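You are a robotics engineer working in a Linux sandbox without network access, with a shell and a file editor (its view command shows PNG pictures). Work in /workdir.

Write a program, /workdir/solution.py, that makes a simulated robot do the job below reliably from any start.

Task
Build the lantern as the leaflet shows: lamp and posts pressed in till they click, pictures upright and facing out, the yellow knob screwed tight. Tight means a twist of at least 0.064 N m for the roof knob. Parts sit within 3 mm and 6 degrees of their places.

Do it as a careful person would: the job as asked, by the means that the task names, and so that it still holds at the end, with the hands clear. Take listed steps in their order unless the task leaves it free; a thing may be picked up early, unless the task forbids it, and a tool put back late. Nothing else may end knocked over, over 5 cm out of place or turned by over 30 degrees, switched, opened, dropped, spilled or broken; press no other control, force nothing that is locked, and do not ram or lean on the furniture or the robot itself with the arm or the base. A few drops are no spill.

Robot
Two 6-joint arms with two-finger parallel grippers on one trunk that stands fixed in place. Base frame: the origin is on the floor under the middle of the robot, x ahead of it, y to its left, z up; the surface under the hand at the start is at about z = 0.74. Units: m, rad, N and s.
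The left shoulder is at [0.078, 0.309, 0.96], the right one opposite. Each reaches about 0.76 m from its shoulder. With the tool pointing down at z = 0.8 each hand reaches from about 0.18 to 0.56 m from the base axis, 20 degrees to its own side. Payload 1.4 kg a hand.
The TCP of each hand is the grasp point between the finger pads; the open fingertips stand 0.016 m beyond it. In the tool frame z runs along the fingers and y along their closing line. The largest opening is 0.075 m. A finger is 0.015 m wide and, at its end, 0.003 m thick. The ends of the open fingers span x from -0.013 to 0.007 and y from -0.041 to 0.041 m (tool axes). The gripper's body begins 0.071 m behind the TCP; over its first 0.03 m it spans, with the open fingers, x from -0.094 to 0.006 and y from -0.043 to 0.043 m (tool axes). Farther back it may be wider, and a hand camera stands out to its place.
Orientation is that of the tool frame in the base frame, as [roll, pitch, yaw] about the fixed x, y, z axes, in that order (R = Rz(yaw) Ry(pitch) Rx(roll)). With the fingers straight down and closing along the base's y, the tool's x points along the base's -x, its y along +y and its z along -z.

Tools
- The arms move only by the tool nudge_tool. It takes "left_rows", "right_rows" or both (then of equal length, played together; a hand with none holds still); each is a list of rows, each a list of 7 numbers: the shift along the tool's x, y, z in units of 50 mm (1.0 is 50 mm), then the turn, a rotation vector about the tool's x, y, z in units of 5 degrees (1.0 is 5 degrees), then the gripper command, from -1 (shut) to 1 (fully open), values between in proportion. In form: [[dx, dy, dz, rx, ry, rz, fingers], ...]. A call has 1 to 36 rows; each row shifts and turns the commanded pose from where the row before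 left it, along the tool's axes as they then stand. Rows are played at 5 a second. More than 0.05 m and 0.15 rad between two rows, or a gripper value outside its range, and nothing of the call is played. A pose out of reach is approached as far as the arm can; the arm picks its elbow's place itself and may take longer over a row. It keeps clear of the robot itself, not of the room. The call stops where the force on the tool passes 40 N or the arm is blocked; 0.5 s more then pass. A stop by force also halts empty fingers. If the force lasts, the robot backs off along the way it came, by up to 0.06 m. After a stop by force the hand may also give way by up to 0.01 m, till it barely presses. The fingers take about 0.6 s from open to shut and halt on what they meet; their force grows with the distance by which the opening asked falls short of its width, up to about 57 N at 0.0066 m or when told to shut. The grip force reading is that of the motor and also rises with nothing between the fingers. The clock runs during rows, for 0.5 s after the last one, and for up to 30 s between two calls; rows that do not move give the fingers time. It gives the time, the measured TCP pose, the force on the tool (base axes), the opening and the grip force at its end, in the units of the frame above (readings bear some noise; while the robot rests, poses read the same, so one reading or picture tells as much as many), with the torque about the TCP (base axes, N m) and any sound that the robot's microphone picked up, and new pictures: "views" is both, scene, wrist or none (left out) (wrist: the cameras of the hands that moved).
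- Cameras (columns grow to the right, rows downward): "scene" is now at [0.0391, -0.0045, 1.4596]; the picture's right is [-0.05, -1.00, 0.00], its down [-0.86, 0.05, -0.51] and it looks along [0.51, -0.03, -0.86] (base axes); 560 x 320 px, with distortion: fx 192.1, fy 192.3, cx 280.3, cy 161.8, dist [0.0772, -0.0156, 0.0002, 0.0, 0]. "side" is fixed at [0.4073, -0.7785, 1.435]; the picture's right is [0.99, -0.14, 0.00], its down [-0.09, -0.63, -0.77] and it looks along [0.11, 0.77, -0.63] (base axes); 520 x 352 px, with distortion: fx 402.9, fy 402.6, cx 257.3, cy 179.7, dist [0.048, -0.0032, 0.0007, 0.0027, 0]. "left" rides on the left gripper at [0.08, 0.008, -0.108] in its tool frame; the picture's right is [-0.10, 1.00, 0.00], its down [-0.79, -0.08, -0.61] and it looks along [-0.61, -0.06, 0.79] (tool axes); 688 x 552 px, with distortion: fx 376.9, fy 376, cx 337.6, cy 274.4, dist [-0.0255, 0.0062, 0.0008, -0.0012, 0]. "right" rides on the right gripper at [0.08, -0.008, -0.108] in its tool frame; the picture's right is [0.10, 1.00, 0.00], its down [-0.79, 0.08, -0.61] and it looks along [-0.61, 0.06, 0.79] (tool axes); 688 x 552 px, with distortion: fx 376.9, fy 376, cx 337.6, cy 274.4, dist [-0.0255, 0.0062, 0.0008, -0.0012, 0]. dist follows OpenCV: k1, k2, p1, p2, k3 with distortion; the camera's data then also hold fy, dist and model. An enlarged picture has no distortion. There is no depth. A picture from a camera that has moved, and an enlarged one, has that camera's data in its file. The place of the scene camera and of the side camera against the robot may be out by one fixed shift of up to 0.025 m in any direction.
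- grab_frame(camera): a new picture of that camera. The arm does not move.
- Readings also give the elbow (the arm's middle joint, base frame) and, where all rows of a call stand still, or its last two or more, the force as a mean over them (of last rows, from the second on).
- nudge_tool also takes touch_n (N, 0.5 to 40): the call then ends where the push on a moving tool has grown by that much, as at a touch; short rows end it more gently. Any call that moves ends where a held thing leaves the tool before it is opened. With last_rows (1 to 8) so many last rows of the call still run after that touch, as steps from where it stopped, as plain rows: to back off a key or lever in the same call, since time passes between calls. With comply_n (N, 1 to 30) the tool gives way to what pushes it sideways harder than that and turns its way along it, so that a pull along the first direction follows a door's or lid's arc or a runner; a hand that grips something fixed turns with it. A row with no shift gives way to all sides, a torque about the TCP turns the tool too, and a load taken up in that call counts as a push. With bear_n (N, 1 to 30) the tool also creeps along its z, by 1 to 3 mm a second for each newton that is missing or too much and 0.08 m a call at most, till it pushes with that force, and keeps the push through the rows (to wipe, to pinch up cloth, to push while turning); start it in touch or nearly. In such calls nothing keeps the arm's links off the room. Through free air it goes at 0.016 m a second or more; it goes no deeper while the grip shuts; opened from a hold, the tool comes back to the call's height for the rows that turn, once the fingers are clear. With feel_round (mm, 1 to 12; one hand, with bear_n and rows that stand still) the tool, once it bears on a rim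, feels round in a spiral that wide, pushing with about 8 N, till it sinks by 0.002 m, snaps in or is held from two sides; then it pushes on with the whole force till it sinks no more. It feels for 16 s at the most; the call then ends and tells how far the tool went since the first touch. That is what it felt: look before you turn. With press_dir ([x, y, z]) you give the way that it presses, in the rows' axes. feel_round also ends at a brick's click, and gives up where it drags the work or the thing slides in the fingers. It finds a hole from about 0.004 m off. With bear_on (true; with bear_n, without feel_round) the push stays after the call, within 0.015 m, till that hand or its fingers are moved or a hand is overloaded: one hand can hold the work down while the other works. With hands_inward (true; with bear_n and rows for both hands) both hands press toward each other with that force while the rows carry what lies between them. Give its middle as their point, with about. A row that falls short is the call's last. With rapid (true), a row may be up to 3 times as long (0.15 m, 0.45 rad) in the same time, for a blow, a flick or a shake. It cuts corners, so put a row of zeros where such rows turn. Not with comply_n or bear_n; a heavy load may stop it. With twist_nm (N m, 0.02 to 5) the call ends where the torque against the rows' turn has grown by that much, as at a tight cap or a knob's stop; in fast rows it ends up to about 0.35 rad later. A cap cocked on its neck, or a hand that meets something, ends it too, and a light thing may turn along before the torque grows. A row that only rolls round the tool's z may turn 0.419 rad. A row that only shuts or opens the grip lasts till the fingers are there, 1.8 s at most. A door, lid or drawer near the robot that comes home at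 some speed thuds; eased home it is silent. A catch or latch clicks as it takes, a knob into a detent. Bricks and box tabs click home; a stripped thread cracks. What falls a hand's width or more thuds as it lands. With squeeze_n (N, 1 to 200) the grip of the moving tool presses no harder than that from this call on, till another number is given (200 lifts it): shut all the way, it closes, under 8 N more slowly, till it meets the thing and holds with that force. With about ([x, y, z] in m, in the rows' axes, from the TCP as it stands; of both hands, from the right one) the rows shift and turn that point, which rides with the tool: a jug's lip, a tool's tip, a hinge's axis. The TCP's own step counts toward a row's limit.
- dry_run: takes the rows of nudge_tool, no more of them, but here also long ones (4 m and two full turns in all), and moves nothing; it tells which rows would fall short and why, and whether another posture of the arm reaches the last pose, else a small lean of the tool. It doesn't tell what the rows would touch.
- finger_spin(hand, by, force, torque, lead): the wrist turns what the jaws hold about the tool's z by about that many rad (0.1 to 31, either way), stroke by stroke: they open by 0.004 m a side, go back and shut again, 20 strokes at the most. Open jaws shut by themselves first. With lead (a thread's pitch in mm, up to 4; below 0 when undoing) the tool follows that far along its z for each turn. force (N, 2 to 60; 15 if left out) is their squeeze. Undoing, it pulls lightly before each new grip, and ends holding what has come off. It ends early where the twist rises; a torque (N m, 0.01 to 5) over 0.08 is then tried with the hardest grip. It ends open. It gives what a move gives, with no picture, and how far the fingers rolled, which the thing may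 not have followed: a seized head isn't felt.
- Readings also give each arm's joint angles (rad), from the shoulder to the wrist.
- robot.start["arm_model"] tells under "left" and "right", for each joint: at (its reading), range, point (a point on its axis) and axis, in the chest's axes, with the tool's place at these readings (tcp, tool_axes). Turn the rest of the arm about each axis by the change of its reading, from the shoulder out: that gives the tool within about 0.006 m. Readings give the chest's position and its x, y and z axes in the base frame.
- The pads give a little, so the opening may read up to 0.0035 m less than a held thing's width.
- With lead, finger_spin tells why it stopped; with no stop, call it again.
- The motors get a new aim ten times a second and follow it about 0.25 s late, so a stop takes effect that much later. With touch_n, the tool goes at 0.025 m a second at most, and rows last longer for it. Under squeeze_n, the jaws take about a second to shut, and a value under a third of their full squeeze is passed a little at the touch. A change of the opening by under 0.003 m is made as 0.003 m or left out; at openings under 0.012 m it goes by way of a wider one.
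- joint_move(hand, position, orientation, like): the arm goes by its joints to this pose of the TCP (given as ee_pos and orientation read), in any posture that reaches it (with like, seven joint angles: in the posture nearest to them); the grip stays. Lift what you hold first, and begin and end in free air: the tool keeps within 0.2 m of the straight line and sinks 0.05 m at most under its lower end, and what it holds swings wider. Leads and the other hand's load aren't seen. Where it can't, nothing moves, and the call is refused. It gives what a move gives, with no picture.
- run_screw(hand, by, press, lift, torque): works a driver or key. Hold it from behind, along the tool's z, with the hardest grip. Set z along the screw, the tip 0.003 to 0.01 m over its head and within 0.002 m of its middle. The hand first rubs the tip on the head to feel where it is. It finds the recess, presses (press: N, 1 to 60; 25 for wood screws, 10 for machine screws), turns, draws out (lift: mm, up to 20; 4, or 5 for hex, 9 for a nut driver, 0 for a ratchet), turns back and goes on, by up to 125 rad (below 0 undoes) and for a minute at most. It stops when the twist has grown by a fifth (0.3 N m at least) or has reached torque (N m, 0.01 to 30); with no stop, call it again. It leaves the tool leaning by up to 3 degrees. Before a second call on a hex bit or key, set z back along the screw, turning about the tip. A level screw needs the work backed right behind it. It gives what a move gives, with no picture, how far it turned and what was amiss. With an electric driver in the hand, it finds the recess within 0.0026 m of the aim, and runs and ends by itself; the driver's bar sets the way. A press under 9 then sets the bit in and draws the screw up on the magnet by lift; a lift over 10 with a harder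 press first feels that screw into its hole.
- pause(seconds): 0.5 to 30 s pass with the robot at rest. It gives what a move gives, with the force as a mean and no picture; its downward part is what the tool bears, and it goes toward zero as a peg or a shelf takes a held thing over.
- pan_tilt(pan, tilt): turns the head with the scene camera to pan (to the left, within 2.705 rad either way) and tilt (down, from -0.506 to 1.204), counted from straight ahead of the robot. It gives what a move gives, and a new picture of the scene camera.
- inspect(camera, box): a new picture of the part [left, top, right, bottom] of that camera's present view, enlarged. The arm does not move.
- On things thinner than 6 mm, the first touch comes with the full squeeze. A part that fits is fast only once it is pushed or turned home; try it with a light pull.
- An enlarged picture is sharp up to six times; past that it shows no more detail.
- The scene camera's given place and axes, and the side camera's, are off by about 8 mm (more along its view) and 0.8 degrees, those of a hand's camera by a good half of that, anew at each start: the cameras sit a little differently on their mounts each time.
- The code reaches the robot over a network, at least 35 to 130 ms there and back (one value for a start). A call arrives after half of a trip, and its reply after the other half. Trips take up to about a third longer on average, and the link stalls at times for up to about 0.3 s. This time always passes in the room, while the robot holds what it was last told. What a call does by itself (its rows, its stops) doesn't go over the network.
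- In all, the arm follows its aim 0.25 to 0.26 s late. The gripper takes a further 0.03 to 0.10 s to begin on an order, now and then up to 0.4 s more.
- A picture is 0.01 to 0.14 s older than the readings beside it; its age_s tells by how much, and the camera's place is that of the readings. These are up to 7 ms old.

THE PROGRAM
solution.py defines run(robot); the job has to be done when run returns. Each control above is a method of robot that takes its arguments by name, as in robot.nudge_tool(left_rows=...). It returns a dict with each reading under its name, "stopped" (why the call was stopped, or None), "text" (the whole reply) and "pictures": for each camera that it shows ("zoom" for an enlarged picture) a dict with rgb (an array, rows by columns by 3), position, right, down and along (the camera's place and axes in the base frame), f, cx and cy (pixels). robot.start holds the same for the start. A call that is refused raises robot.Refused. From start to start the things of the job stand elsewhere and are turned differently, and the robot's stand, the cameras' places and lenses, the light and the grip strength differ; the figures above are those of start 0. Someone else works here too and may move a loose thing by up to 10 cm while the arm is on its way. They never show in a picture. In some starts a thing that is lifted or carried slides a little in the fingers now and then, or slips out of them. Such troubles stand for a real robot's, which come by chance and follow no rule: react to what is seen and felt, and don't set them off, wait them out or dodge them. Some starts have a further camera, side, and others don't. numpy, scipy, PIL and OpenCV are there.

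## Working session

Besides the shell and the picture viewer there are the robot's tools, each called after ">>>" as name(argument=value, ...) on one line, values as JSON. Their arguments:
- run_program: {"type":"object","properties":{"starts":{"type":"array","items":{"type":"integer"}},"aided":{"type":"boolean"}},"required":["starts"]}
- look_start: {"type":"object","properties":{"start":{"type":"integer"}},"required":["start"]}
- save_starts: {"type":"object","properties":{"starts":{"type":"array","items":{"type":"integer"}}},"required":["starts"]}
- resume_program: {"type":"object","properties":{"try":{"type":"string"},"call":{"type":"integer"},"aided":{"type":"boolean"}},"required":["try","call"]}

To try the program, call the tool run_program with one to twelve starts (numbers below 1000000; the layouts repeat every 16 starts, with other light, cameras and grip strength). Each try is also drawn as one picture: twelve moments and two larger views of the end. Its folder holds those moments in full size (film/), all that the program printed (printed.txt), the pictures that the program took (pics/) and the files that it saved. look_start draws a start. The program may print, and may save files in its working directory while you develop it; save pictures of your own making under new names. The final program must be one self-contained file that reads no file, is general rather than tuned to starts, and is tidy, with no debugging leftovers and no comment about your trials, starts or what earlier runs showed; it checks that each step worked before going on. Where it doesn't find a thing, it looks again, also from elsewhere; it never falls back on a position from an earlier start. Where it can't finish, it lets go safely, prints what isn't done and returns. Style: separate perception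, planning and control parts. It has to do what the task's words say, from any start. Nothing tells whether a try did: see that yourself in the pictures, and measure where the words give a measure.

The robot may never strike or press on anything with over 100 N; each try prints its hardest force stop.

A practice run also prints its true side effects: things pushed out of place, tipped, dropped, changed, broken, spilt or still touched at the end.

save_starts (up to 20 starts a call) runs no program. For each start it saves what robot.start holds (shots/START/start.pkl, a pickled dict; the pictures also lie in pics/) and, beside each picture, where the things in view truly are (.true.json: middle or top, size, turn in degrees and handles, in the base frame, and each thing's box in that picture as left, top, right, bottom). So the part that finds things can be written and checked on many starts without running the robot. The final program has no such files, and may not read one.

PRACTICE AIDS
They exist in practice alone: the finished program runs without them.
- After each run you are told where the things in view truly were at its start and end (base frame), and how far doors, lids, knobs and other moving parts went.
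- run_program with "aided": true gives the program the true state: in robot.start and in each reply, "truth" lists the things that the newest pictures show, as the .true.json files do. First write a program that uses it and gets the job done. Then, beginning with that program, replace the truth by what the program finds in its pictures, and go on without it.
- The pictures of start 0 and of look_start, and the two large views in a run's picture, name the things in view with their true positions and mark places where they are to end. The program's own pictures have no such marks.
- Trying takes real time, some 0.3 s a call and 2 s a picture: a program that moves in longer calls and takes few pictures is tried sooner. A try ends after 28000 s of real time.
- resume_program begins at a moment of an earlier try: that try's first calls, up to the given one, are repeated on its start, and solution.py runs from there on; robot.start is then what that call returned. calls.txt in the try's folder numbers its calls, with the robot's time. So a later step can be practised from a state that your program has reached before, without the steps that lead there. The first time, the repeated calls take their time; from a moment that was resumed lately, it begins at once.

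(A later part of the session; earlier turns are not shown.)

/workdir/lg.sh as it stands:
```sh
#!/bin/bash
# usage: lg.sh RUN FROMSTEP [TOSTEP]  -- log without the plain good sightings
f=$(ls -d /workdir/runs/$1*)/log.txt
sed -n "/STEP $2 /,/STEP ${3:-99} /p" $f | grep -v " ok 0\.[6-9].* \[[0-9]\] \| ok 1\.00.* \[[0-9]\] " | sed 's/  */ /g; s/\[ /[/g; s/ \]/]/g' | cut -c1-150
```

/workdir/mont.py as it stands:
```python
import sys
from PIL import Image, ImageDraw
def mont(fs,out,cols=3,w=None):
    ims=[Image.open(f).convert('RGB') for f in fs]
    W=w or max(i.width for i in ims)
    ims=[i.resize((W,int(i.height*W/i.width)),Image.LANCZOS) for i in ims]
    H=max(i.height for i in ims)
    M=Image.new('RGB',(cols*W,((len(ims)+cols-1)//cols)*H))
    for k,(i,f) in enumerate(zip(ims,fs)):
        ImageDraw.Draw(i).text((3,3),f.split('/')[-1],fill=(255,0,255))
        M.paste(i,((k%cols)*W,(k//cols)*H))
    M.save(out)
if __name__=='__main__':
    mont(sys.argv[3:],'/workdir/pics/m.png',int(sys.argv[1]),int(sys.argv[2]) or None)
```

>>> run_program(starts=[114,126,137,146,147,148,149,151,152,155,156,159])

```text
start 114: the program ran to its end; ended at 1546 s after 672 calls; force stops 0; side effects: none; picture: runs/049_start114/film.png
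truly, at the start (base frame, m): lantern base middle [0.345, -0.028, 0.753], turned -36.0 degrees; picture panel middle [0.45, -0.18, 0.789], turned -90.0 degrees; picture panel middle [0.51, -0.18, 0.789], turned -90.0 degrees; picture panel middle [0.45, -0.29, 0.789], turned -90.0 degrees; picture panel middle [0.51, -0.29, 0.789], turned -90.0 degrees; lantern roof middle [0.337, -0.291, 0.772], turned -97.0 degrees; corner post middle [0.48, 0.295, 0.798], turned -90.0 degrees; corner post middle [0.48, 0.245, 0.798], turned -90.0 degrees; corner post middle [0.48, 0.195, 0.798], turned -90.0 degrees; corner post middle [0.48, 0.145, 0.798], turned -90.0 degrees; candle lamp middle [0.487, 0.035, 0.758], turned 89.0 degrees; roof knob middle [0.587, 0.259, 0.752], turned 145.0 degrees; leaflet middle [0.708, -0.124, 0.873], turned -76.0 degrees
truly, at the end (base frame, m): lantern base middle [0.274, -0.063, 0.753], turned -90.0 degrees; picture panel middle [0.274, -0.021, 0.811], turned -180.0 degrees; picture panel middle [0.316, -0.064, 0.811], turned 90.0 degrees; picture panel middle [0.233, -0.064, 0.811], turned -90.0 degrees; picture panel middle [0.275, -0.106, 0.811], turned 0.0 degrees; lantern roof middle [0.275, -0.063, 0.883], turned -90.0 degrees; corner post middle [0.316, -0.105, 0.806], turned -177.0 degrees; corner post middle [0.232, -0.106, 0.806], turned -180.0 degrees; corner post middle [0.316, -0.021, 0.806], turned 180.0 degrees; corner post middle [0.232, -0.022, 0.806], turned -180.0 degrees; candle lamp middle [0.274, -0.063, 0.783], turned 92.0 degrees; roof knob middle [0.275, -0.063, 0.921], turned 30.0 degrees; cap block middle [0.37, -0.78, 0.755], turned -90.0 degrees
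END real 1889s cpu 72s

start 126: the program ran to its end; ended at 1588 s after 671 calls; force stops 0; side effects: none; picture: runs/049_start126/film.png
truly, at the start (base frame, m): lantern base middle [0.311, 0.011, 0.753], turned -161.0 degrees; picture panel middle [0.45, -0.13, 0.789], turned -90.0 degrees; picture panel middle [0.51, -0.13, 0.789], turned -90.0 degrees; picture panel middle [0.45, -0.24, 0.789], turned -90.0 degrees; picture panel middle [0.51, -0.24, 0.789], turned -90.0 degrees; lantern roof middle [0.309, -0.231, 0.772], turned -114.0 degrees; corner post middle [0.48, 0.345, 0.798], turned -90.0 degrees; corner post middle [0.48, 0.295, 0.798], turned -90.0 degrees; corner post middle [0.48, 0.245, 0.798], turned -90.0 degrees; corner post middle [0.48, 0.195, 0.798], turned -90.0 degrees; candle lamp middle [0.531, 0.287, 0.758], turned 47.0 degrees; roof knob middle [0.242, 0.135, 0.752], turned -54.0 degrees; cap block middle [0.37, -0.73, 0.755], turned -90.0 degrees
truly, at the end (base frame, m): lantern base middle [0.28, -0.068, 0.753], turned -180.0 degrees; picture panel middle [0.28, -0.026, 0.811], turned -180.0 degrees; picture panel middle [0.322, -0.068, 0.811], turned 90.0 degrees; picture panel middle [0.238, -0.068, 0.811], turned -90.0 degrees; picture panel middle [0.28, -0.11, 0.811], turned 0.0 degrees; lantern roof middle [0.28, -0.068, 0.883], turned -90.0 degrees; corner post middle [0.322, -0.11, 0.806], turned -180.0 degrees; corner post middle [0.238, -0.11, 0.806], turned 180.0 degrees; corner post middle [0.322, -0.026, 0.806], turned -180.0 degrees; corner post middle [0.238, -0.026, 0.806], turned 180.0 degrees; candle lamp middle [0.28, -0.068, 0.783], turned 90.0 degrees; roof knob middle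 [0.28, -0.068, 0.921], turned -178.0 degrees; cap block middle [0.37, -0.73, 0.755], turned -90.0 degrees
END real 1894s cpu 91s

start 137: the program ran to its end; ended at 1593 s after 688 calls; force stops 0; side effects: none; picture: runs/049_start137/film.png
truly, at the start (base frame, m): lantern base middle [0.308, 0.043, 0.753], turned -23.0 degrees; picture panel middle [0.45, -0.18, 0.789], turned -90.0 degrees; picture panel middle [0.51, -0.18, 0.789], turned -90.0 degrees; picture panel middle [0.45, -0.29, 0.789], turned -90.0 degrees; picture panel middle [0.51, -0.29, 0.789], turned -90.0 degrees; lantern roof middle [0.315, -0.209, 0.772], turned -117.0 degrees; corner post middle [0.48, 0.295, 0.798], turned -90.0 degrees; corner post middle [0.48, 0.245, 0.798], turned -90.0 degrees; corner post middle [0.48, 0.195, 0.798], turned -90.0 degrees; corner post middle [0.48, 0.145, 0.798], turned -90.0 degrees; candle lamp middle [0.583, 0.38, 0.758], turned -85.0 degrees; roof knob middle [0.576, 0.308, 0.752], turned -37.0 degrees; leaflet middle [0.671, 0.03, 0.873], turned -84.0 degrees; cap block middle [0.37, -0.78, 0.755], turned -90.0 degrees
truly, at the end (base frame, m): lantern base middle [0.279, -0.07, 0.753], turned 90.0 degrees; picture panel middle [0.237, -0.069, 0.811], turned -90.0 degrees; picture panel middle [0.28, -0.028, 0.811], turned 179.0 degrees; picture panel middle [0.279, -0.112, 0.811], turned 0.0 degrees; picture panel middle [0.321, -0.07, 0.811], turned 90.0 degrees; lantern roof middle [0.28, -0.07, 0.883], turned -90.0 degrees; corner post middle [0.321, -0.112, 0.806], turned -179.0 degrees; corner post middle [0.237, -0.112, 0.806], turned 180.0 degrees; corner post middle [0.322, -0.028, 0.806], turned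 179.0 degrees; corner post middle [0.238, -0.028, 0.806], turned 180.0 degrees; candle lamp middle [0.279, -0.07, 0.783], turned 180.0 degrees; roof knob middle [0.28, -0.07, 0.921], turned -56.0 degrees; cap block middle [0.37, -0.78, 0.755], turned -90.0 degrees
END real 1964s cpu 68s

start 146: the program ran to its end; ended at 1522 s after 659 calls; force stops 0; side effects: none; picture: runs/049_start146/film.png
truly, at the start (base frame, m): lantern base middle [0.345, -0.028, 0.753], turned -36.0 degrees; picture panel middle [0.45, -0.18, 0.789], turned -90.0 degrees; picture panel middle [0.51, -0.18, 0.789], turned -90.0 degrees; picture panel middle [0.45, -0.29, 0.789], turned -90.0 degrees; picture panel middle [0.51, -0.29, 0.789], turned -90.0 degrees; lantern roof middle [0.337, -0.291, 0.772], turned -97.0 degrees; corner post middle [0.48, 0.295, 0.798], turned -90.0 degrees; corner post middle [0.48, 0.245, 0.798], turned -90.0 degrees; corner post middle [0.48, 0.195, 0.798], turned -90.0 degrees; corner post middle [0.48, 0.145, 0.798], turned -90.0 degrees; candle lamp middle [0.487, 0.035, 0.758], turned 89.0 degrees; roof knob middle [0.587, 0.259, 0.752], turned 145.0 degrees; cap block middle [0.37, -0.78, 0.755], turned -90.0 degrees
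truly, at the end (base frame, m): lantern base middle [0.274, -0.07, 0.753], turned -89.0 degrees; picture panel middle [0.274, -0.028, 0.811], turned -179.0 degrees; picture panel middle [0.316, -0.069, 0.811], turned 91.0 degrees; picture panel middle [0.232, -0.07, 0.811], turned -90.0 degrees; picture panel middle [0.275, -0.112, 0.811], turned 1.0 degrees; lantern roof middle [0.275, -0.07, 0.883], turned -89.0 degrees; corner post middle [0.317, -0.111, 0.806], turned -179.0 degrees; corner post middle [0.233, -0.112, 0.806], turned -179.0 degrees; corner post middle [0.316, -0.027, 0.806], turned -180.0 degrees; corner post middle [0.232, -0.028, 0.806], turned -179.0 degrees; candle lamp middle [0.274, -0.07, 0.783], turned -179.0 degrees; roof knob middle [0.275, -0.07, 0.921], turned -66.0 degrees; cap block middle [0.37, -0.78, 0.755], turned -90.0 degrees
END real 1846s cpu 69s

start 147: the program ran to its end; ended at 1472 s after 647 calls; force stops 0; side effects: none; picture: runs/049_start147/film.png
truly, at the start (base frame, m): lantern base middle [0.367, 0.247, 0.753], turned -93.0 degrees; picture panel middle [0.45, -0.28, 0.789], turned -90.0 degrees; picture panel middle [0.51, -0.28, 0.789], turned -90.0 degrees; picture panel middle [0.45, -0.39, 0.789], turned -90.0 degrees; picture panel middle [0.51, -0.39, 0.789], turned -90.0 degrees; lantern roof middle [0.32, -0.219, 0.772], turned -103.0 degrees; corner post middle [0.48, 0.195, 0.798], turned -90.0 degrees; corner post middle [0.48, 0.145, 0.798], turned -90.0 degrees; corner post middle [0.48, 0.095, 0.798], turned -90.0 degrees; corner post middle [0.48, 0.045, 0.798], turned -90.0 degrees; candle lamp middle [0.498, -0.096, 0.758], turned -29.0 degrees; roof knob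 middle [0.573, 0.2, 0.752], turned 122.0 degrees
truly, at the end (base frame, m): lantern base middle [0.285, -0.071, 0.753], turned 90.0 degrees; picture panel middle [0.243, -0.07, 0.811], turned -90.0 degrees; picture panel middle [0.284, -0.029, 0.811], turned 180.0 degrees; picture panel middle [0.285, -0.113, 0.811], turned 0.0 degrees; picture panel middle [0.327, -0.071, 0.811], turned 90.0 degrees; lantern roof middle [0.285, -0.07, 0.883], turned -90.0 degrees; corner post middle [0.326, -0.113, 0.806], turned -180.0 degrees; corner post middle [0.242, -0.113, 0.806], turned -180.0 degrees; corner post middle [0.327, -0.029, 0.806], turned 180.0 degrees; corner post middle [0.243, -0.029, 0.806], turned 179.0 degrees; candle lamp middle [0.285, -0.071, 0.783], turned -90.0 degrees; roof knob middle [0.285, -0.07, 0.921], turned -39.0 degrees
END real 1836s cpu 64s

start 148: the program ran to its end; ended at 1527 s after 688 calls; force stops 0; side effects: none; picture: runs/049_start148/film.png
truly, at the start (base frame, m): lantern base middle [0.463, -0.048, 0.753], turned -108.0 degrees; picture panel middle [0.45, -0.23, 0.789], turned -90.0 degrees; picture panel middle [0.51, -0.23, 0.789], turned -90.0 degrees; picture panel middle [0.45, -0.34, 0.789], turned -90.0 degrees; picture panel middle [0.51, -0.34, 0.789], turned -90.0 degrees; lantern roof middle [0.297, -0.314, 0.772], turned -150.0 degrees; corner post middle [0.48, 0.245, 0.798], turned -90.0 degrees; corner post middle [0.48, 0.195, 0.798], turned -90.0 degrees; corner post middle [0.48, 0.145, 0.798], turned -90.0 degrees; corner post middle [0.48, 0.095, 0.798], turned -90.0 degrees; candle lamp middle [0.374, 0.312, 0.758], turned 142.0 degrees; roof knob middle [0.281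, -0.07, 0.752], turned -121.0 degrees; leaflet middle [0.698, 0.043, 0.873], turned -79.0 degrees
truly, at the end (base frame, m): lantern base middle [0.28, -0.069, 0.753], turned -180.0 degrees; picture panel middle [0.238, -0.069, 0.811], turned -90.0 degrees; picture panel middle [0.28, -0.027, 0.811], turned -180.0 degrees; picture panel middle [0.281, -0.111, 0.811], turned 0.0 degrees; picture panel middle [0.322, -0.069, 0.811], turned 90.0 degrees; lantern roof middle [0.281, -0.069, 0.883], turned 0.0 degrees; corner post middle [0.322, -0.111, 0.806], turned -180.0 degrees; corner post middle [0.238, -0.111, 0.806], turned -180.0 degrees; corner post middle [0.322, -0.027, 0.806], turned 180.0 degrees; corner post middle [0.238, -0.027, 0.806], turned 179.0 degrees; candle lamp middle [0.28, -0.069, 0.783], turned 90.0 degrees; roof knob middle [0.281, -0.069, 0.921], turned 167.0 degrees
Setback: the knob does not go down
END real 1864s cpu 65s

start 149: the program ran to its end; ended at 1074 s after 543 calls; force stops 0; side effects: none; picture: runs/049_start149/film.png
truly, at the start (base frame, m): lantern base middle [0.447, -0.018, 0.753], turned -25.0 degrees; picture panel middle [0.45, -0.18, 0.789], turned -90.0 degrees; picture panel middle [0.51, -0.18, 0.789], turned -90.0 degrees; picture panel middle [0.45, -0.29, 0.789], turned -90.0 degrees; picture panel middle [0.51, -0.29, 0.789], turned -90.0 degrees; lantern roof middle [0.317, -0.261, 0.772], turned 121.0 degrees; corner post middle [0.48, 0.295, 0.798], turned -90.0 degrees; corner post middle [0.48, 0.245, 0.798], turned -90.0 degrees; corner post middle [0.48, 0.195, 0.798], turned -90.0 degrees; corner post middle [0.48, 0.145, 0.798], turned -90.0 degrees; candle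 lamp middle [0.318, 0.328, 0.758], turned 127.0 degrees; roof knob middle [0.553, 0.22, 0.752], turned 58.0 degrees; cap block middle [0.37, -0.78, 0.755], turned -90.0 degrees
truly, at the end (base frame, m): lantern base middle [0.447, -0.018, 0.753], turned -25.0 degrees; picture panel middle [0.45, -0.18, 0.789], turned -90.0 degrees; picture panel middle [0.51, -0.18, 0.789], turned -90.0 degrees; picture panel middle [0.45, -0.29, 0.789], turned -90.0 degrees; picture panel middle [0.51, -0.29, 0.789], turned -90.0 degrees; lantern roof middle [0.317, -0.261, 0.772], turned 121.0 degrees; corner post middle [0.48, 0.295, 0.798], turned -90.0 degrees; corner post middle [0.48, 0.245, 0.798], turned -90.0 degrees; corner post middle [0.48, 0.195, 0.798], turned -90.0 degrees; corner post middle [0.48, 0.145, 0.798], turned -90.0 degrees; candle lamp middle [0.365, 0.251, 0.764], turned -35.0 degrees; roof knob middle [0.553, 0.22, 0.752], turned 58.0 degrees; cap block middle [0.37, -0.78, 0.755], turned -90.0 degrees
Setback: the lamp is not where it was
Setback: the lamp does not go in
Setback: the lamp does not go in
Setback: the lamp does not go in
Setback: the lamp does not go in
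Setback: the lamp does not go in
Setback: the lamp does not go in
Setback: the lamp does not go in
GAVE UP the lamp
END real 1387s cpu 45s

start 151: the program ran to its end; ended at 1517 s after 652 calls; force stops 0; side effects: none; picture: runs/049_start151/film.png
truly, at the start (base frame, m): lantern base middle [0.422, -0.003, 0.753], turned -107.0 degrees; picture panel middle [0.45, -0.18, 0.789], turned -90.0 degrees; picture panel middle [0.51, -0.18, 0.789], turned -90.0 degrees; picture panel middle [0.45, -0.29, 0.789], turned -90.0 degrees; picture panel middle [0.51, -0.29, 0.789], turned -90.0 degrees; lantern roof middle [0.339, -0.241, 0.772], turned 157.0 degrees; corner post middle [0.48, 0.295, 0.798], turned -90.0 degrees; corner post middle [0.48, 0.245, 0.798], turned -90.0 degrees; corner post middle [0.48, 0.195, 0.798], turned -90.0 degrees; corner post middle [0.48, 0.145, 0.798], turned -90.0 degrees; candle lamp middle [0.489, 0.383, 0.758], turned -135.0 degrees; roof knob middle [0.536, 0.079, 0.752], turned 80.0 degrees
truly, at the end (base frame, m): lantern base middle [0.288, -0.069, 0.753], turned 180.0 degrees; picture panel middle [0.246, -0.069, 0.811], turned -90.0 degrees; picture panel middle [0.288, -0.027, 0.811], turned 180.0 degrees; picture panel middle [0.288, -0.111, 0.811], turned 0.0 degrees; picture panel middle [0.33, -0.07, 0.811], turned 90.0 degrees; lantern roof middle [0.288, -0.069, 0.883], turned 180.0 degrees; corner post middle [0.33, -0.111, 0.806], turned 179.0 degrees; corner post middle [0.246, -0.111, 0.806], turned 179.0 degrees; corner post middle [0.33, -0.027, 0.806], turned -180.0 degrees; corner post middle [0.246, -0.027, 0.806], turned -179.0 degrees; candle lamp middle [0.288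, -0.069, 0.783], turned 90.0 degrees; roof knob middle [0.288, -0.069, 0.921], turned 149.0 degrees; cap block middle [0.37, -0.78, 0.755], turned -90.0 degrees
END real 1845s cpu 61s

start 152: the program ran to its end; ended at 1230 s after 597 calls; force stops 0; side effects: none; picture: runs/049_start152/film.png
truly, at the start (base frame, m): lantern base middle [0.329, -0.02, 0.753], turned 112.0 degrees; picture panel middle [0.45, -0.18, 0.789], turned -90.0 degrees; picture panel middle [0.51, -0.18, 0.789], turned -90.0 degrees; picture panel middle [0.45, -0.29, 0.789], turned -90.0 degrees; picture panel middle [0.51, -0.29, 0.789], turned -90.0 degrees; lantern roof middle [0.301, -0.24, 0.772], turned -48.0 degrees; corner post middle [0.48, 0.295, 0.798], turned -90.0 degrees; corner post middle [0.48, 0.245, 0.798], turned -90.0 degrees; corner post middle [0.48, 0.195, 0.798], turned -90.0 degrees; corner post middle [0.48, 0.145, 0.798], turned -90.0 degrees; candle lamp middle [0.48, 0.034, 0.758], turned -94.0 degrees; roof knob middle [0.478, -0.061, 0.752], turned 3.0 degrees; cap block middle [0.37, -0.78, 0.755], turned -90.0 degrees; leaflet middle [0.709, 0.004, 0.873], turned -99.0 degrees
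truly, at the end (base frame, m): lantern base middle [0.282, -0.067, 0.753], turned -89.0 degrees; picture panel middle [0.239, -0.067, 0.811], turned -89.0 degrees; picture panel middle [0.281, -0.025, 0.811], turned -179.0 degrees; picture panel middle [0.282, -0.109, 0.811], turned 1.0 degrees; picture panel middle [0.323, -0.067, 0.811], turned 91.0 degrees; lantern roof middle [0.282, -0.068, 0.883], turned 91.0 degrees; corner post middle [0.324, -0.109, 0.806], turned -179.0 degrees; corner post middle [0.24, -0.11, 0.806], turned -179.0 degrees; corner post middle [0.323, -0.025, 0.806], turned -179.0 degrees; corner post middle [0.239, -0.026, 0.806], turned -180.0 degrees; candle lamp middle [0.282, -0.067, 0.783], turned 90.0 degrees; roof knob middle [0.539, -0.173, 0.751], turned -63.0 degrees; cap block middle [0.37, -0.78, 0.755], turned -90.0 degrees
Setback: the right arm was stopped: stopped in row 11 (right hand): the held thing left the tool; the commanded pose is now the measured one
Setback: the right arm was stopped: stopped in row 26 (right hand): the held thing left the tool; the commanded pose is now the measured one
Setback: no way to bring the knob to its place
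Setback: no way to bring the knob to its place
Setback: no way to bring the knob to its place
Setback: no way to bring the knob to its place
Setback: no way to bring the knob to its place
Setback: no way to bring the knob to its place
Setback: no way to bring the knob to its place
GAVE UP the knob
END real 1475s cpu 148s

start 155: the program ran to its end; ended at 1470 s after 672 calls; force stops 0; side effects: none; picture: runs/049_start155/film.png
truly, at the start (base frame, m): lantern base middle [0.475, -0.212, 0.753], turned 42.0 degrees; picture panel middle [0.45, -0.38, 0.789], turned -90.0 degrees; picture panel middle [0.51, -0.38, 0.789], turned -90.0 degrees; picture panel middle [0.45, -0.49, 0.789], turned -90.0 degrees; picture panel middle [0.51, -0.49, 0.789], turned -90.0 degrees; lantern roof middle [0.314, -0.46, 0.772], turned -147.0 degrees; corner post middle [0.48, 0.095, 0.798], turned -90.0 degrees; corner post middle [0.48, 0.045, 0.798], turned -90.0 degrees; corner post middle [0.48, -0.005, 0.798], turned -90.0 degrees; corner post middle [0.48, -0.055, 0.798], turned -90.0 degrees; candle lamp middle [0.271, -0.21, 0.758], turned -17.0 degrees; roof knob middle [0.273, -0.064, 0.752], turned -30.0 degrees
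truly, at the end (base frame, m): lantern base middle [0.325, -0.15, 0.753], turned 158.0 degrees; picture panel middle [0.31, -0.189, 0.811], turned -22.0 degrees; picture panel middle [0.287, -0.135, 0.811], turned -112.0 degrees; picture panel middle [0.364, -0.166, 0.811], turned 68.0 degrees; picture panel middle [0.341, -0.111, 0.811], turned 158.0 degrees; lantern roof middle [0.326, -0.15, 0.883], turned -112.0 degrees; corner post middle [0.349, -0.205, 0.806], turned -22.0 degrees; corner post middle [0.271, -0.174, 0.806], turned 158.0 degrees; corner post middle [0.302, -0.096, 0.806], turned -22.0 degrees; corner post middle [0.38, -0.127, 0.806], turned -22.0 degrees; candle lamp middle [0.325, -0.15, 0.783], turned -22.0 degrees; roof knob middle [0.326, -0.15, 0.921], turned 32.0 degrees
END real 1858s cpu 64s

start 156: the program ran to its end; ended at 1568 s after 715 calls; force stops 0; side effects: none; picture: runs/049_start156/film.png
truly, at the start (base frame, m): lantern base middle [0.47, -0.229, 0.753], turned -103.0 degrees; picture panel middle [0.45, -0.38, 0.789], turned -90.0 degrees; picture panel middle [0.51, -0.38, 0.789], turned -90.0 degrees; picture panel middle [0.45, -0.49, 0.789], turned -90.0 degrees; picture panel middle [0.51, -0.49, 0.789], turned -90.0 degrees; lantern roof middle [0.304, -0.249, 0.772], turned 9.0 degrees; corner post middle [0.48, 0.095, 0.798], turned -90.0 degrees; corner post middle [0.48, 0.045, 0.798], turned -90.0 degrees; corner post middle [0.48, -0.005, 0.798], turned -90.0 degrees; corner post middle [0.48, -0.055, 0.798], turned -90.0 degrees; candle lamp middle [0.51, 0.199, 0.758], turned 23.0 degrees; roof knob middle [0.334, 0.065, 0.752], turned -14.0 degrees
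truly, at the end (base frame, m): lantern base middle [0.327, -0.151, 0.753], turned 66.0 degrees; picture panel middle [0.31, -0.19, 0.811], turned -24.0 degrees; picture panel middle [0.288, -0.134, 0.811], turned -114.0 degrees; picture panel middle [0.365, -0.168, 0.811], turned 66.0 degrees; picture panel middle [0.343, -0.112, 0.811], turned 156.0 degrees; lantern roof middle [0.327, -0.151, 0.883], turned 66.0 degrees; corner post middle [0.348, -0.206, 0.806], turned -24.0 degrees; corner post middle [0.271, -0.172, 0.806], turned 157.0 degrees; corner post middle [0.382, -0.129, 0.806], turned -24.0 degrees; corner post middle [0.305, -0.096, 0.806], turned -24.0 degrees; candle lamp middle [0.327, -0.151, 0.783], turned -24.0 degrees; roof knob middle [0.327, -0.151, 0.921], turned -46.0 degrees
Setback: the roof is not where it was
END real 1915s cpu 68s

start 159: the program ran to its end; ended at 1652 s after 706 calls; force stops 0; side effects: none; picture: runs/049_start159/film.png
truly, at the start (base frame, m): lantern base middle [0.485, -0.007, 0.753], turned 141.0 degrees; picture panel middle [0.45, -0.18, 0.789], turned -90.0 degrees; picture panel middle [0.51, -0.18, 0.789], turned -90.0 degrees; picture panel middle [0.45, -0.29, 0.789], turned -90.0 degrees; picture panel middle [0.51, -0.29, 0.789], turned -90.0 degrees; lantern roof middle [0.298, -0.231, 0.772], turned -79.0 degrees; corner post middle [0.48, 0.295, 0.798], turned -90.0 degrees; corner post middle [0.48, 0.245, 0.798], turned -90.0 degrees; corner post middle [0.48, 0.195, 0.798], turned -90.0 degrees; corner post middle [0.48, 0.145, 0.798], turned -90.0 degrees; candle lamp middle [0.35, 0.339, 0.758], turned -46.0 degrees; roof knob middle [0.576, 0.229, 0.752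], turned -52.0 degrees; leaflet middle [0.693, -0.041, 0.873], turned -90.0 degrees
truly, at the end (base frame, m): lantern base middle [0.281, -0.069, 0.753], turned 90.0 degrees; picture panel middle [0.281, -0.027, 0.811], turned -180.0 degrees; picture panel middle [0.323, -0.069, 0.811], turned 90.0 degrees; picture panel middle [0.24, -0.07, 0.811], turned -90.0 degrees; picture panel middle [0.282, -0.111, 0.811], turned 0.0 degrees; lantern roof middle [0.282, -0.069, 0.883], turned -90.0 degrees; corner post middle [0.324, -0.111, 0.806], turned -179.0 degrees; corner post middle [0.24, -0.111, 0.806], turned -179.0 degrees; corner post middle [0.323, -0.027, 0.806], turned 180.0 degrees; corner post middle [0.239, -0.027, 0.806], turned -180.0 degrees; candle lamp middle [0.281, -0.069, 0.783], turned 90.0 degrees; roof knob middle [0.282, -0.069, 0.921], turned 117.0 degrees; cap block middle [0.37, -0.78, 0.755], turned -90.0 degrees
END real 2014s cpu 67s
```

```bash
cd /workdir && ./lg.sh 049_start149 3 | cut -c1-170 | head -120
```

```text
[39] STEP 3 the lamp real 109s
[46] v029 left lamp NOT SEEN 0.00/0 [] [0. 0. 0.] [0. 0. -0.]
[47] v030 left lamp NOT SEEN 0.00/0 [] [-0. -0. -0.] [0. 0. -0.]
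[49] v031 find left lamp 1.00/40 [373.8 247.7 765.1] yaw 131 tilt 34
[49] SETBACK the lamp is not where it was
[59] PLAN lamp from [374. 247. 764.5] left w38 c=1.4 tilt -23 yaw -51 -> [448.7 -23.6 765.8] 0.2s
[63] settle [0.5] [-0.4 -0.4 -0.1] [0.3 0.3 -0.2]
[65] settle [0.1] [-0.2 -0. -0.3] [0. 0. -0.1]
[68] closed 35.4 
[70] v040 left lamp NOT SEEN 0.56/18 [] [-0.1 0.1 -0.] [-0.1 -0. -0.]
[71] v041 left lamp NOT SEEN 0.59/19 [] [0.4 -0.2 -0.2] [-0.6 -0.5 -0.1]
[71] hold w 35.4 [0. 0. -0. 0. -0. 0.] [False]
[73] v042 left lamp ok 0.97/31 [0, 0, 0] [-0.1 -0.3 0.2] [0.5 0.2 0.]
[73] watch [0.3 0.4 23.8 0. 0.5 -0.1] aside 0.4
[79] settle [0.8 0.7 1.4 1.9 1.2 1.3] [1. -0.8 4.9] [0.2 -0.6 0.6]
[80] v044 left lamp ok 0.97/31 [0, 0, 0] [0. 0. -0.] [-0.2 -0.2 -0.]
[80] watch [0.7 0.5 17.1 0.7 0.4 0.6] aside 0.7
[82] push 3 [-0.1 0.5 -0.5]
[83] push 5 [-0.3 0.2 -0.4]
[84] v046 left lamp ok 1.00/32 [0, 0, 0] [0. 0. 0.] [0.2 -0.1 0.]
[84] watch [-0.3 2.5 9.1 1.1 0.6 0.8] aside 2.8
[87] v048 left lamp ok 1.00/32 [0, 0, 0] [0. 0. -0.1] [0. 0. 0.]
[87] watch [-0.9 1.1 17.2 0.7 0.6 0.8] aside 1.3
[93] settle [1.6 0.9 1. 1.2 0.2 0.9] [0.8 0.2 0.6] [0.2 -0.1 0.8]
[94] v050 left lamp ok 0.97/31 [0, 0, 0] [-0. 0. 0.] [0.1 0. 0.]
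[94] watch [0.6 0.3 12.4 -0.1 0.2 0.7] aside 0.6
[96] push 3 [-0.3 -0.4 -0.6]
[97] push 5 [-0.4 0.1 -0.4]
[98] v052 left lamp ok 0.97/31 [0, 0, 0] [0. -0. -0.1] [-0.1 0. -0.]
[98] watch [0.6 1. 9.1 0.4 0.2 0.8] aside 1.1
[100] v054 left lamp ok 0.97/31 [0, 0, 0] [-0. 0. 0.] [-0.1 -0.2 -0.]
[100] watch [-0.2 1. 9.1 0.2 0.3 0.6] aside 1.0
[103] v056 left lamp ok 0.97/31 [0, 0, 0] [0. -0. 0.1] [0.1 0.1 0.]
[103] watch [0.4 6.1 21.6 0.6 0.3 0.9] aside 6.3
[104] settle [0.6] [-0.3 -0.3 0.9] [0.1 -0.2 -0.1]
[105] v058 left lamp ok 0.97/31 [0, 0, 0] [0. 0. -0.] [0.1 -0.2 -0.]
[105] watch [0.9 -0.8 13. 0.3 0.3 -0.2] aside 0.9
[107] push 3 [0.1 0.5 -0.9]
[108] push 5 [-0.1 0.2 -0.6]
[109] v060 left lamp ok 1.00/32 [0, 0, 0] [0. -0. -0.] [0.1 0.1 0.]
[109] watch [0.4 0.8 9. 0.8 0.4 -0.3] aside 0.9
[111] v062 left lamp ok 0.97/31 [0, 0, 0] [0. -0. 0.] [-0.3 -0.2 -0.]
[111] watch [-0.2 1. 8.9 1.2 0.2 -0.] aside 1.2
[114] v064 left lamp ok 1.00/32 [0, 0, 0] [-0. -0. -0.] [-0. -0.1 -0.]
[114] watch [-0.5 -0.4 16.8 1.2 0. 0.1] aside 0.5
[120] settle [0.5 2.1 0.7 0.5 0.8 0.3] [-0.3 -0.1 -1.3] [0.4 -0.2 0.4]
[121] v066 left lamp ok 0.97/31 [0, 0, 0] [-0. -0. -0.] [-0.1 -0. 0.]
[121] watch [0.8 0.3 10.7 0.1 0.3 0.4] aside 0.8
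[123] push 3 [-0.1 0.4 -0.4]
[124] push 5 [-0.3 0.3 -0.8]
[125] v068 left lamp ok 1.00/32 [0, 0, 0] [0. 0. 0.] [0.1 -0. -0.]
[125] watch [0.7 2.5 9.1 0.5 0.4 0.5] aside 2.6
[127] SETBACK the lamp does not go in
[132] v071 left lamp ok 0.94/30 [0, 0, 0] [0. -0. -0.2] [-0.4 -0.1 0.]
[132] hold w 35.2 [-0.1 0. 0. 0.1 0.3 0.] [True]
[134] v072 left lamp ok 1.00/32 [0, 0, 0] [0. 0. 0.1] [0.1 0.1 -0.]
[134] watch [0.9 -0.7 23.9 0.1 -0.1 -0.1] aside 1.0
[136] settle [0.8 0.2] [0. 0.2 0.6] [-0. 0.1 -0.2]
[137] v074 left lamp ok 1.00/32 [0, 0, 0] [-0. -0. 0.] [0.1 0. -0.]
[137] watch [-0.2 -0.1 12.5 -0.1 0. -0.2] aside 0.2
[139] push 3 [-0.2 0.3 -0.5]
[140] push 5 [-0.1 0.4 -0.4]
[141] v076 left lamp ok 1.00/32 [0, 0, 0] [-0. 0. 0.] [0.3 0.1 -0.]
[141] watch [-0.1 2.3 9.1 0.3 0.2 -0.4] aside 2.4
[144] v078 left lamp ok 0.94/30 [0, 0, 0] [0. 0. 0.] [0.1 0.1 -0.]
[144] watch [-1.4 2.1 16.9 0.2 0.1 -0.7] aside 2.2
[148] settle [1.3 1.5 0.8 0.5] [-0.5 0. -0.6] [0.2 -0. 0.]
[149] v080 left lamp ok 1.00/32 [0, 0, 0] [-0. -0. 0.] [0. -0. -0.]
[149] watch [-0.2 -0.7 11.5 -0.1 0.3 0.1] aside 0.7
[151] push 3 [0.8 0.1 -0.6]
[152] push 5 [0.1 0.3 -0.2]
[153] v082 left lamp ok 0.97/31 [0, 0, 0] [0. -0. -0.] [-0.1 0. -0.]
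[153] watch [-1.1 0.9 9.1 -0.1 0.2 -0.] aside 1.2
[155] v084 left lamp ok 1.00/32 [0, 0, 0] [-0. 0. 0.1] [0.2 0.1 0.]
[155] watch [-1.8 1.3 9.2 -0.1 -0. -0.2] aside 1.8
[158] v086 left lamp ok 1.00/32 [0, 0, 0] [0. 0. 0.1] [0.1 0. 0.]
[158] watch [-2.1 1.6 18.7 0.4 -0.1 0.] aside 2.1
[159] settle [0.3] [0.1 -0.4 0.7] [0. -0. -0.3]
[160] v088 left lamp ok 1.00/32 [0, 0, 0] [-0. -0. 0.1] [0. 0.1 -0.]
[160] watch [0.2 0.4 12.8 0. 0. -0.3] aside 0.4
[162] push 3 [-0. 0.5 -0.5]
[163] push 5 [-0.4 -0.2 -0.4]
[164] v090 left lamp ok 1.00/32 [0, 0, 0] [0. 0. -0.] [-0. -0. 0.]
[164] watch [0.2 1.8 9.1 0.3 -0.2 -0.4] aside 1.8
[167] v092 left lamp ok 1.00/32 [0, 0, 0] [0. -0. 0.] [0.1 0.1 -0.]
[167] watch [0.6 2.7 16.9 0.1 -0.3 -0.4] aside 2.7
[170] settle [1.5 1. 0.2] [0.2 -0. -0.8] [-0.1 0. -0.6]
[171] v094 left lamp ok 0.97/31 [0, 0, 0] [0. 0. -0.] [0.2 0.1 0.]
[171] watch [-0.1 0.2 11.2 -0.1 -0. -0.6] aside 0.3
[173] push 3 [-0.1 0.1 -0.3]
[174] push 5 [0.1 0.6 -0.4]
[175] v096 left lamp ok 1.00/32 [0, 0, 0] [-0. 0. -0.] [-0.1 -0.1 0.]
[175] watch [-1.3 1.4 9.1 0.5 -0. -0.5] aside 1.5
[177] v098 left lamp ok 0.97/31 [0, 0, 0] [0. -0. 0.] [0. 0. -0.]
[177] watch [-3.1 1.7 9.2 0.3 0. -0.6] aside 3.1
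[179] SETBACK the lamp does not go in
[184] v101 left lamp ok 0.97/31 [0, 0, 0] [-0. -0. -0.1] [-0.4 0. 0.]
[184] hold w 35.2 [-0.1 0. -0. 0.1 0.3 0.] [True]
[186] v102 left lamp ok 0.97/31 [0, 0, 0] [-0. -0. 0.1] [-0.1 -0.1 0.]
[186] watch [-2.7 0.2 23.3 0.4 0.2 0.1] aside 2.8
[192] settle [0.7 1.7 1.3 1.5 1.6 1.8] [1.5 1. -1.4] [0.4 -0.2 0.1]
[193] v104 left lamp ok 1.00/32 [0, 0, 0] [-0. 0. -0.] [-0. -0. 0.]
[193] watch [-0.9 0.6 10.4 -0.1 0.4 0.1] aside 1.0
[195] push 3 [0.2 0.4 -0.3]
[196] push 5 [-0.4 0. -0.2]
[197] v106 left lamp ok 1.00/32 [0, 0, 0] [0. 0. 0.] [0. 0. -0.]
[197] watch [-1. 1.2 9.1 0. 0.5 0.] aside 1.2
[199] v108 left lamp ok 1.00/32 [0, 0, 0] [-0. 0. -0.] [-0.1 -0.1 0.]
[199] watch [-1.5 2. 9.1 0.6 0.6 -0.3] aside 2.1
[202] v110 left lamp ok 0.97/31 [0, 0, 0] [0. 0. -0.] [-0. -0. 0.]
[202] watch [-2.2 0.2 15.9 0.4 0.7 -0.1] aside 2.3
[205] settle [0.7 1.2 0.5] [0.1 0.5 0.1] [0.4 -0.3 -0.1]
[206] v112 left lamp ok 1.00/32 [0, 0, 0] [0. -0. -0.] [0. -0.1 0.]
[206] watch [-0.6 -0.4 12. 0.2 0.5 -0.1] aside 0.7
[208] push 3 [0.2 0.5 -0.5]
[209] push 5 [-0.1 -0.2 -0.6]
[210] v114 left lamp ok 1.00/32 [0, 0, 0] [0. 0. 0.1] [0.1 -0. 0.]
[210] watch [-1.5 2.1 9.1 0.7 0.5 -0.1] aside 2.2
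[213] v116 left lamp ok 1.00/32 [0, 0, 0] [-0. -0. -0.] [0.1 0.1 0.]
[213] watch [-1.1 2.6 18.3 0.5 0.4 -0.1] aside 2.7
```

```bash
cd /workdir && grep -n "SETBACK\|STEP" runs/049_start152/log.txt | cut -c1-120; ./lg.sh 049_start152 14 | cut -c1-170 | head -60
```

```text
1:[0] STEP 1 looking over the table real 0s
27:[37] STEP 2 finding the parts real 91s
28:[38] STEP 3 the lamp real 105s
88:[122] STEP 4 the base real 291s
123:[172] STEP 5 post 1 real 403s
152:[206] STEP 6 post 2 real 496s
180:[234] STEP 7 post 3 real 571s
220:[285] STEP 8 post 4 real 736s
248:[315] STEP 9 panel 1 real 800s
290:[350] STEP 10 panel 2 real 890s
332:[381] STEP 11 panel 3 real 967s
375:[415] STEP 12 panel 4 real 1053s
417:[447] STEP 13 the roof real 1138s
431:[465]   SETBACK the right arm was stopped: stopped in row 11 (right hand): the held thing left t
474:[512] STEP 14 the knob real 1234s
515:[577]   SETBACK the right arm was stopped: stopped in row 26 (right hand): the held thing left t
519:[585]   SETBACK no way to bring the knob to its place
522:[587]   SETBACK no way to bring the knob to its place
525:[589]   SETBACK no way to bring the knob to its place
528:[591]   SETBACK no way to bring the knob to its place
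531:[593]   SETBACK no way to bring the knob to its place
534:[595]   SETBACK no way to bring the knob to its place
537:[597]   SETBACK no way to bring the knob to its place
[512] STEP 14 the knob real 1234s
[514] v270 scene knob NOT SEEN 0.00/0 [] [0. 0. 0.] [0. 0. 0.]
[514] PLAN knob from [474.8 -60. 752.3] right w25 c=2.4 tilt -0 yaw 3 -> [330. -338. 752.3] STAGE 5.2s
[518] settle [0.9] [-0.5 -0.9 -3.6] [0. 0. -0.]
[520] settle [0.5] [-0.6 0. 0.9] [0. -0.1 0.1]
[523] closed 24.8 
[525] v273 right knob ok 0.78/85 [0, 0, 0] [-0.1 -0. 0.3] [0.1 0.1 -0.]
[525] hold w 24.8 [0. -0. -0.1 -0.1 0.1 0.] [True]
[527] v274 right knob ok 0.82/93 [0, 0, 0] [-0. 0.2 0.3] [-0.1 0.1 -0.1]
[527] hold w 24.8 [0.1 -0. -0.1 0.1 -0. 0.1] [True]
[529] settle [3.1 1.5] [1.5 0.2 0.9] [0.1 -0.2 0.1]
[536] PLAN knob from [330.6 -355.5 752.5] right w25 c=0.8 tilt 30 yaw -90 -> [380. -440. 740.] 0.6s
[540] settle [1.] [-1.1 -0.1 -0.6] [-0.2 0.8 -0.4]
[547] settle [2.6 2.9 1.7 1.5 2.4 1.7] [-1.2 1.1 0.5] [0.6 0.2 0.2]
[550] closed 24.8 
[552] v280 right knob ok 0.90/119 [1, 0, 1] [0.1 -0.1 0.8] [0.2 -0.1 -1.1]
[552] hold w 24.8 [0. -0.2 -0.4 -0.5 0.2 1.] [True]
[554] v281 right knob ok 0.60/82 [2, 2, 2] [-0.1 0.2 -0.1] [0.3 0.7 0.1]
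[554] hold w 24.8 [0.1 0. -0.1 0.1 0.2 -0.4] [True]
[555] settle [2.1] [-1.6 1.4 -2.2] [0.3 0.4 0.1]
[563] PLAN knob from [339.1 -510.5 757.3] right w25 c=1.4 tilt 0 yaw -88 -> [276.2 -66.3 904.9] 0.2s
[567] settle [0.6] [0.1 -0.5 0.9] [-0. 0. 0.1]
[570] settle [1.7 0.6] [0.1 -0.6 -1.7] [0.1 0.1 0.2]
[573] closed 24.8 
[575] v288 right knob ok 0.86/138 [0, 0, 0] [-0. -0. 0.3] [0.1 -0.1 0.1]
[575] hold w 24.8 [-0.1 -0.1 -0.2 -0.1 0.2 -0.2] [True]
[576] >> nudge_tool ['heard: thud', 'stopped in row 26 (right hand): the held thing left the tool; the commanded pose is now the measured one']
[577] SETBACK the right arm was stopped: stopped in row 26 (right hand): the held thing left t
[583] v289 find scene knob 0.70/95 [533.6 -172.8 750.6] yaw -48 tilt 90
[585] SETBACK no way to bring the knob to its place
[587] SETBACK no way to bring the knob to its place
[589] SETBACK no way to bring the knob to its place
[591] SETBACK no way to bring the knob to its place
[593] SETBACK no way to bring the knob to its place
[595] SETBACK no way to bring the knob to its place
[597] SETBACK no way to bring the knob to its place
[597] GAVE UP the knob
```

```bash
cd /workdir && sed -n 25,50p runs/049_start149/log.txt | cut -c1-170; cd runs/049_start149 && python /workdir/mont.py 4 480 v028* v031* v032* v033* v034* v035* v036* v037* v038* v039* v040* v042* 2>&1; ls v02[6-9]* v03*; ls /workdir/pics/m.png pics | head
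```

```text
[38] STEP 2 finding the parts real 90s
[39] STEP 3 the lamp real 109s
[40]     v024 scene base ok 1.00/305 [0] [-0.2 -0.   0.1] [-0. -0. -0.]
[41]     v025 scene base ok 1.00/305 [0] [-0.2 -0.   0.1] [-0. -0. -0.]
[42]     v026 scene roof ok 1.00/220 [3] [-0.4  0.5  1.2] [ 0.2  0.2 -0. ]
[43]     v027 scene knob ok 0.98/92 [1] [-0.1  0.  -0.1] [-1.7 -2.3 -0.2]
[44]     v028 scene lamp ok 0.96/76 [0] [ 0.1  0.1 -0.1] [ 0.3 -0.3  0. ]
[46]     v029 left lamp NOT SEEN 0.00/0 [] [0. 0. 0.] [ 0.  0. -0.]
[47]     v030 left lamp NOT SEEN 0.00/0 [] [-0. -0. -0.] [ 0.  0. -0.]
[49]     v031 find left lamp 1.00/40 [373.8 247.7 765.1] yaw 131 tilt 34
[49]   SETBACK the lamp is not where it was
[53]     v032 scene base ok 1.00/305 [0] [-0.1 -0.   0.1] [-0. -0. -0.]
[54]     v033 scene base ok 1.00/305 [0] [-0.1 -0.   0.1] [-0. -0. -0.]
[55]     v034 scene roof ok 1.00/219 [3] [-0.3  0.5  1.1] [ 0.2  0.1 -0. ]
[56]     v035 scene knob ok 0.98/94 [0] [-0.1  0.  -0. ] [ 0.6  1.  -0.1]
[57]     v036 scene lamp ok 1.00/34 [0] [ 1.3 -0.8  0.1] [ 0.  -0.1  0. ]
[59]     v037 left lamp ok 1.00/60 [1] [ 0.7 -0.6  0.9] [ 2.6 -2.  -4.4]
[59]   PLAN lamp from [374.  247.  764.5] left w38 c=1.4 tilt -23 yaw -51 -> [448.7 -23.6 765.8]  0.2s
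[62]     v038 left lamp ok 0.84/54 [1] [-0.   1.5 -0.1] [-0.1  0.1  0.6]
[63]     settle [0.5] [-0.4 -0.4 -0.1] [ 0.3  0.3 -0.2]
[65]     settle [0.1] [-0.2 -0.  -0.3] [ 0.   0.  -0.1]
[66]     v039 left lamp ok 0.75/48 [0] [-0.3  0.3 -0.1] [-0.4  0.2  0.8]
[68]   closed 35.4 
[70]     v040 left lamp NOT SEEN 0.56/18 [] [-0.1  0.1 -0. ] [-0.1 -0.  -0. ]
[71]     v041 left lamp NOT SEEN 0.59/19 [] [ 0.4 -0.2 -0.2] [-0.6 -0.5 -0.1]
[71]   hold w 35.4 [ 0.  0. -0.  0. -0.  0.] [False]
v026_scene_roof.jpg
v027_scene_knob.jpg
v028_scene_lamp.jpg
v029_left_lamp.jpg
v030_left_lamp.jpg
v031_left_findlamp.jpg
v032_scene_base.jpg
v033_scene_base.jpg
v034_scene_roof.jpg
v035_scene_knob.jpg
v036_scene_lamp.jpg
v037_left_lamp.jpg
v038_left_lamp.jpg
v039_left_lamp.jpg
/workdir/pics/m.png

pics:
000_left.json
000_left.png
000_right.json
000_right.png
000_scene.json
000_scene.png
000_side.json
```

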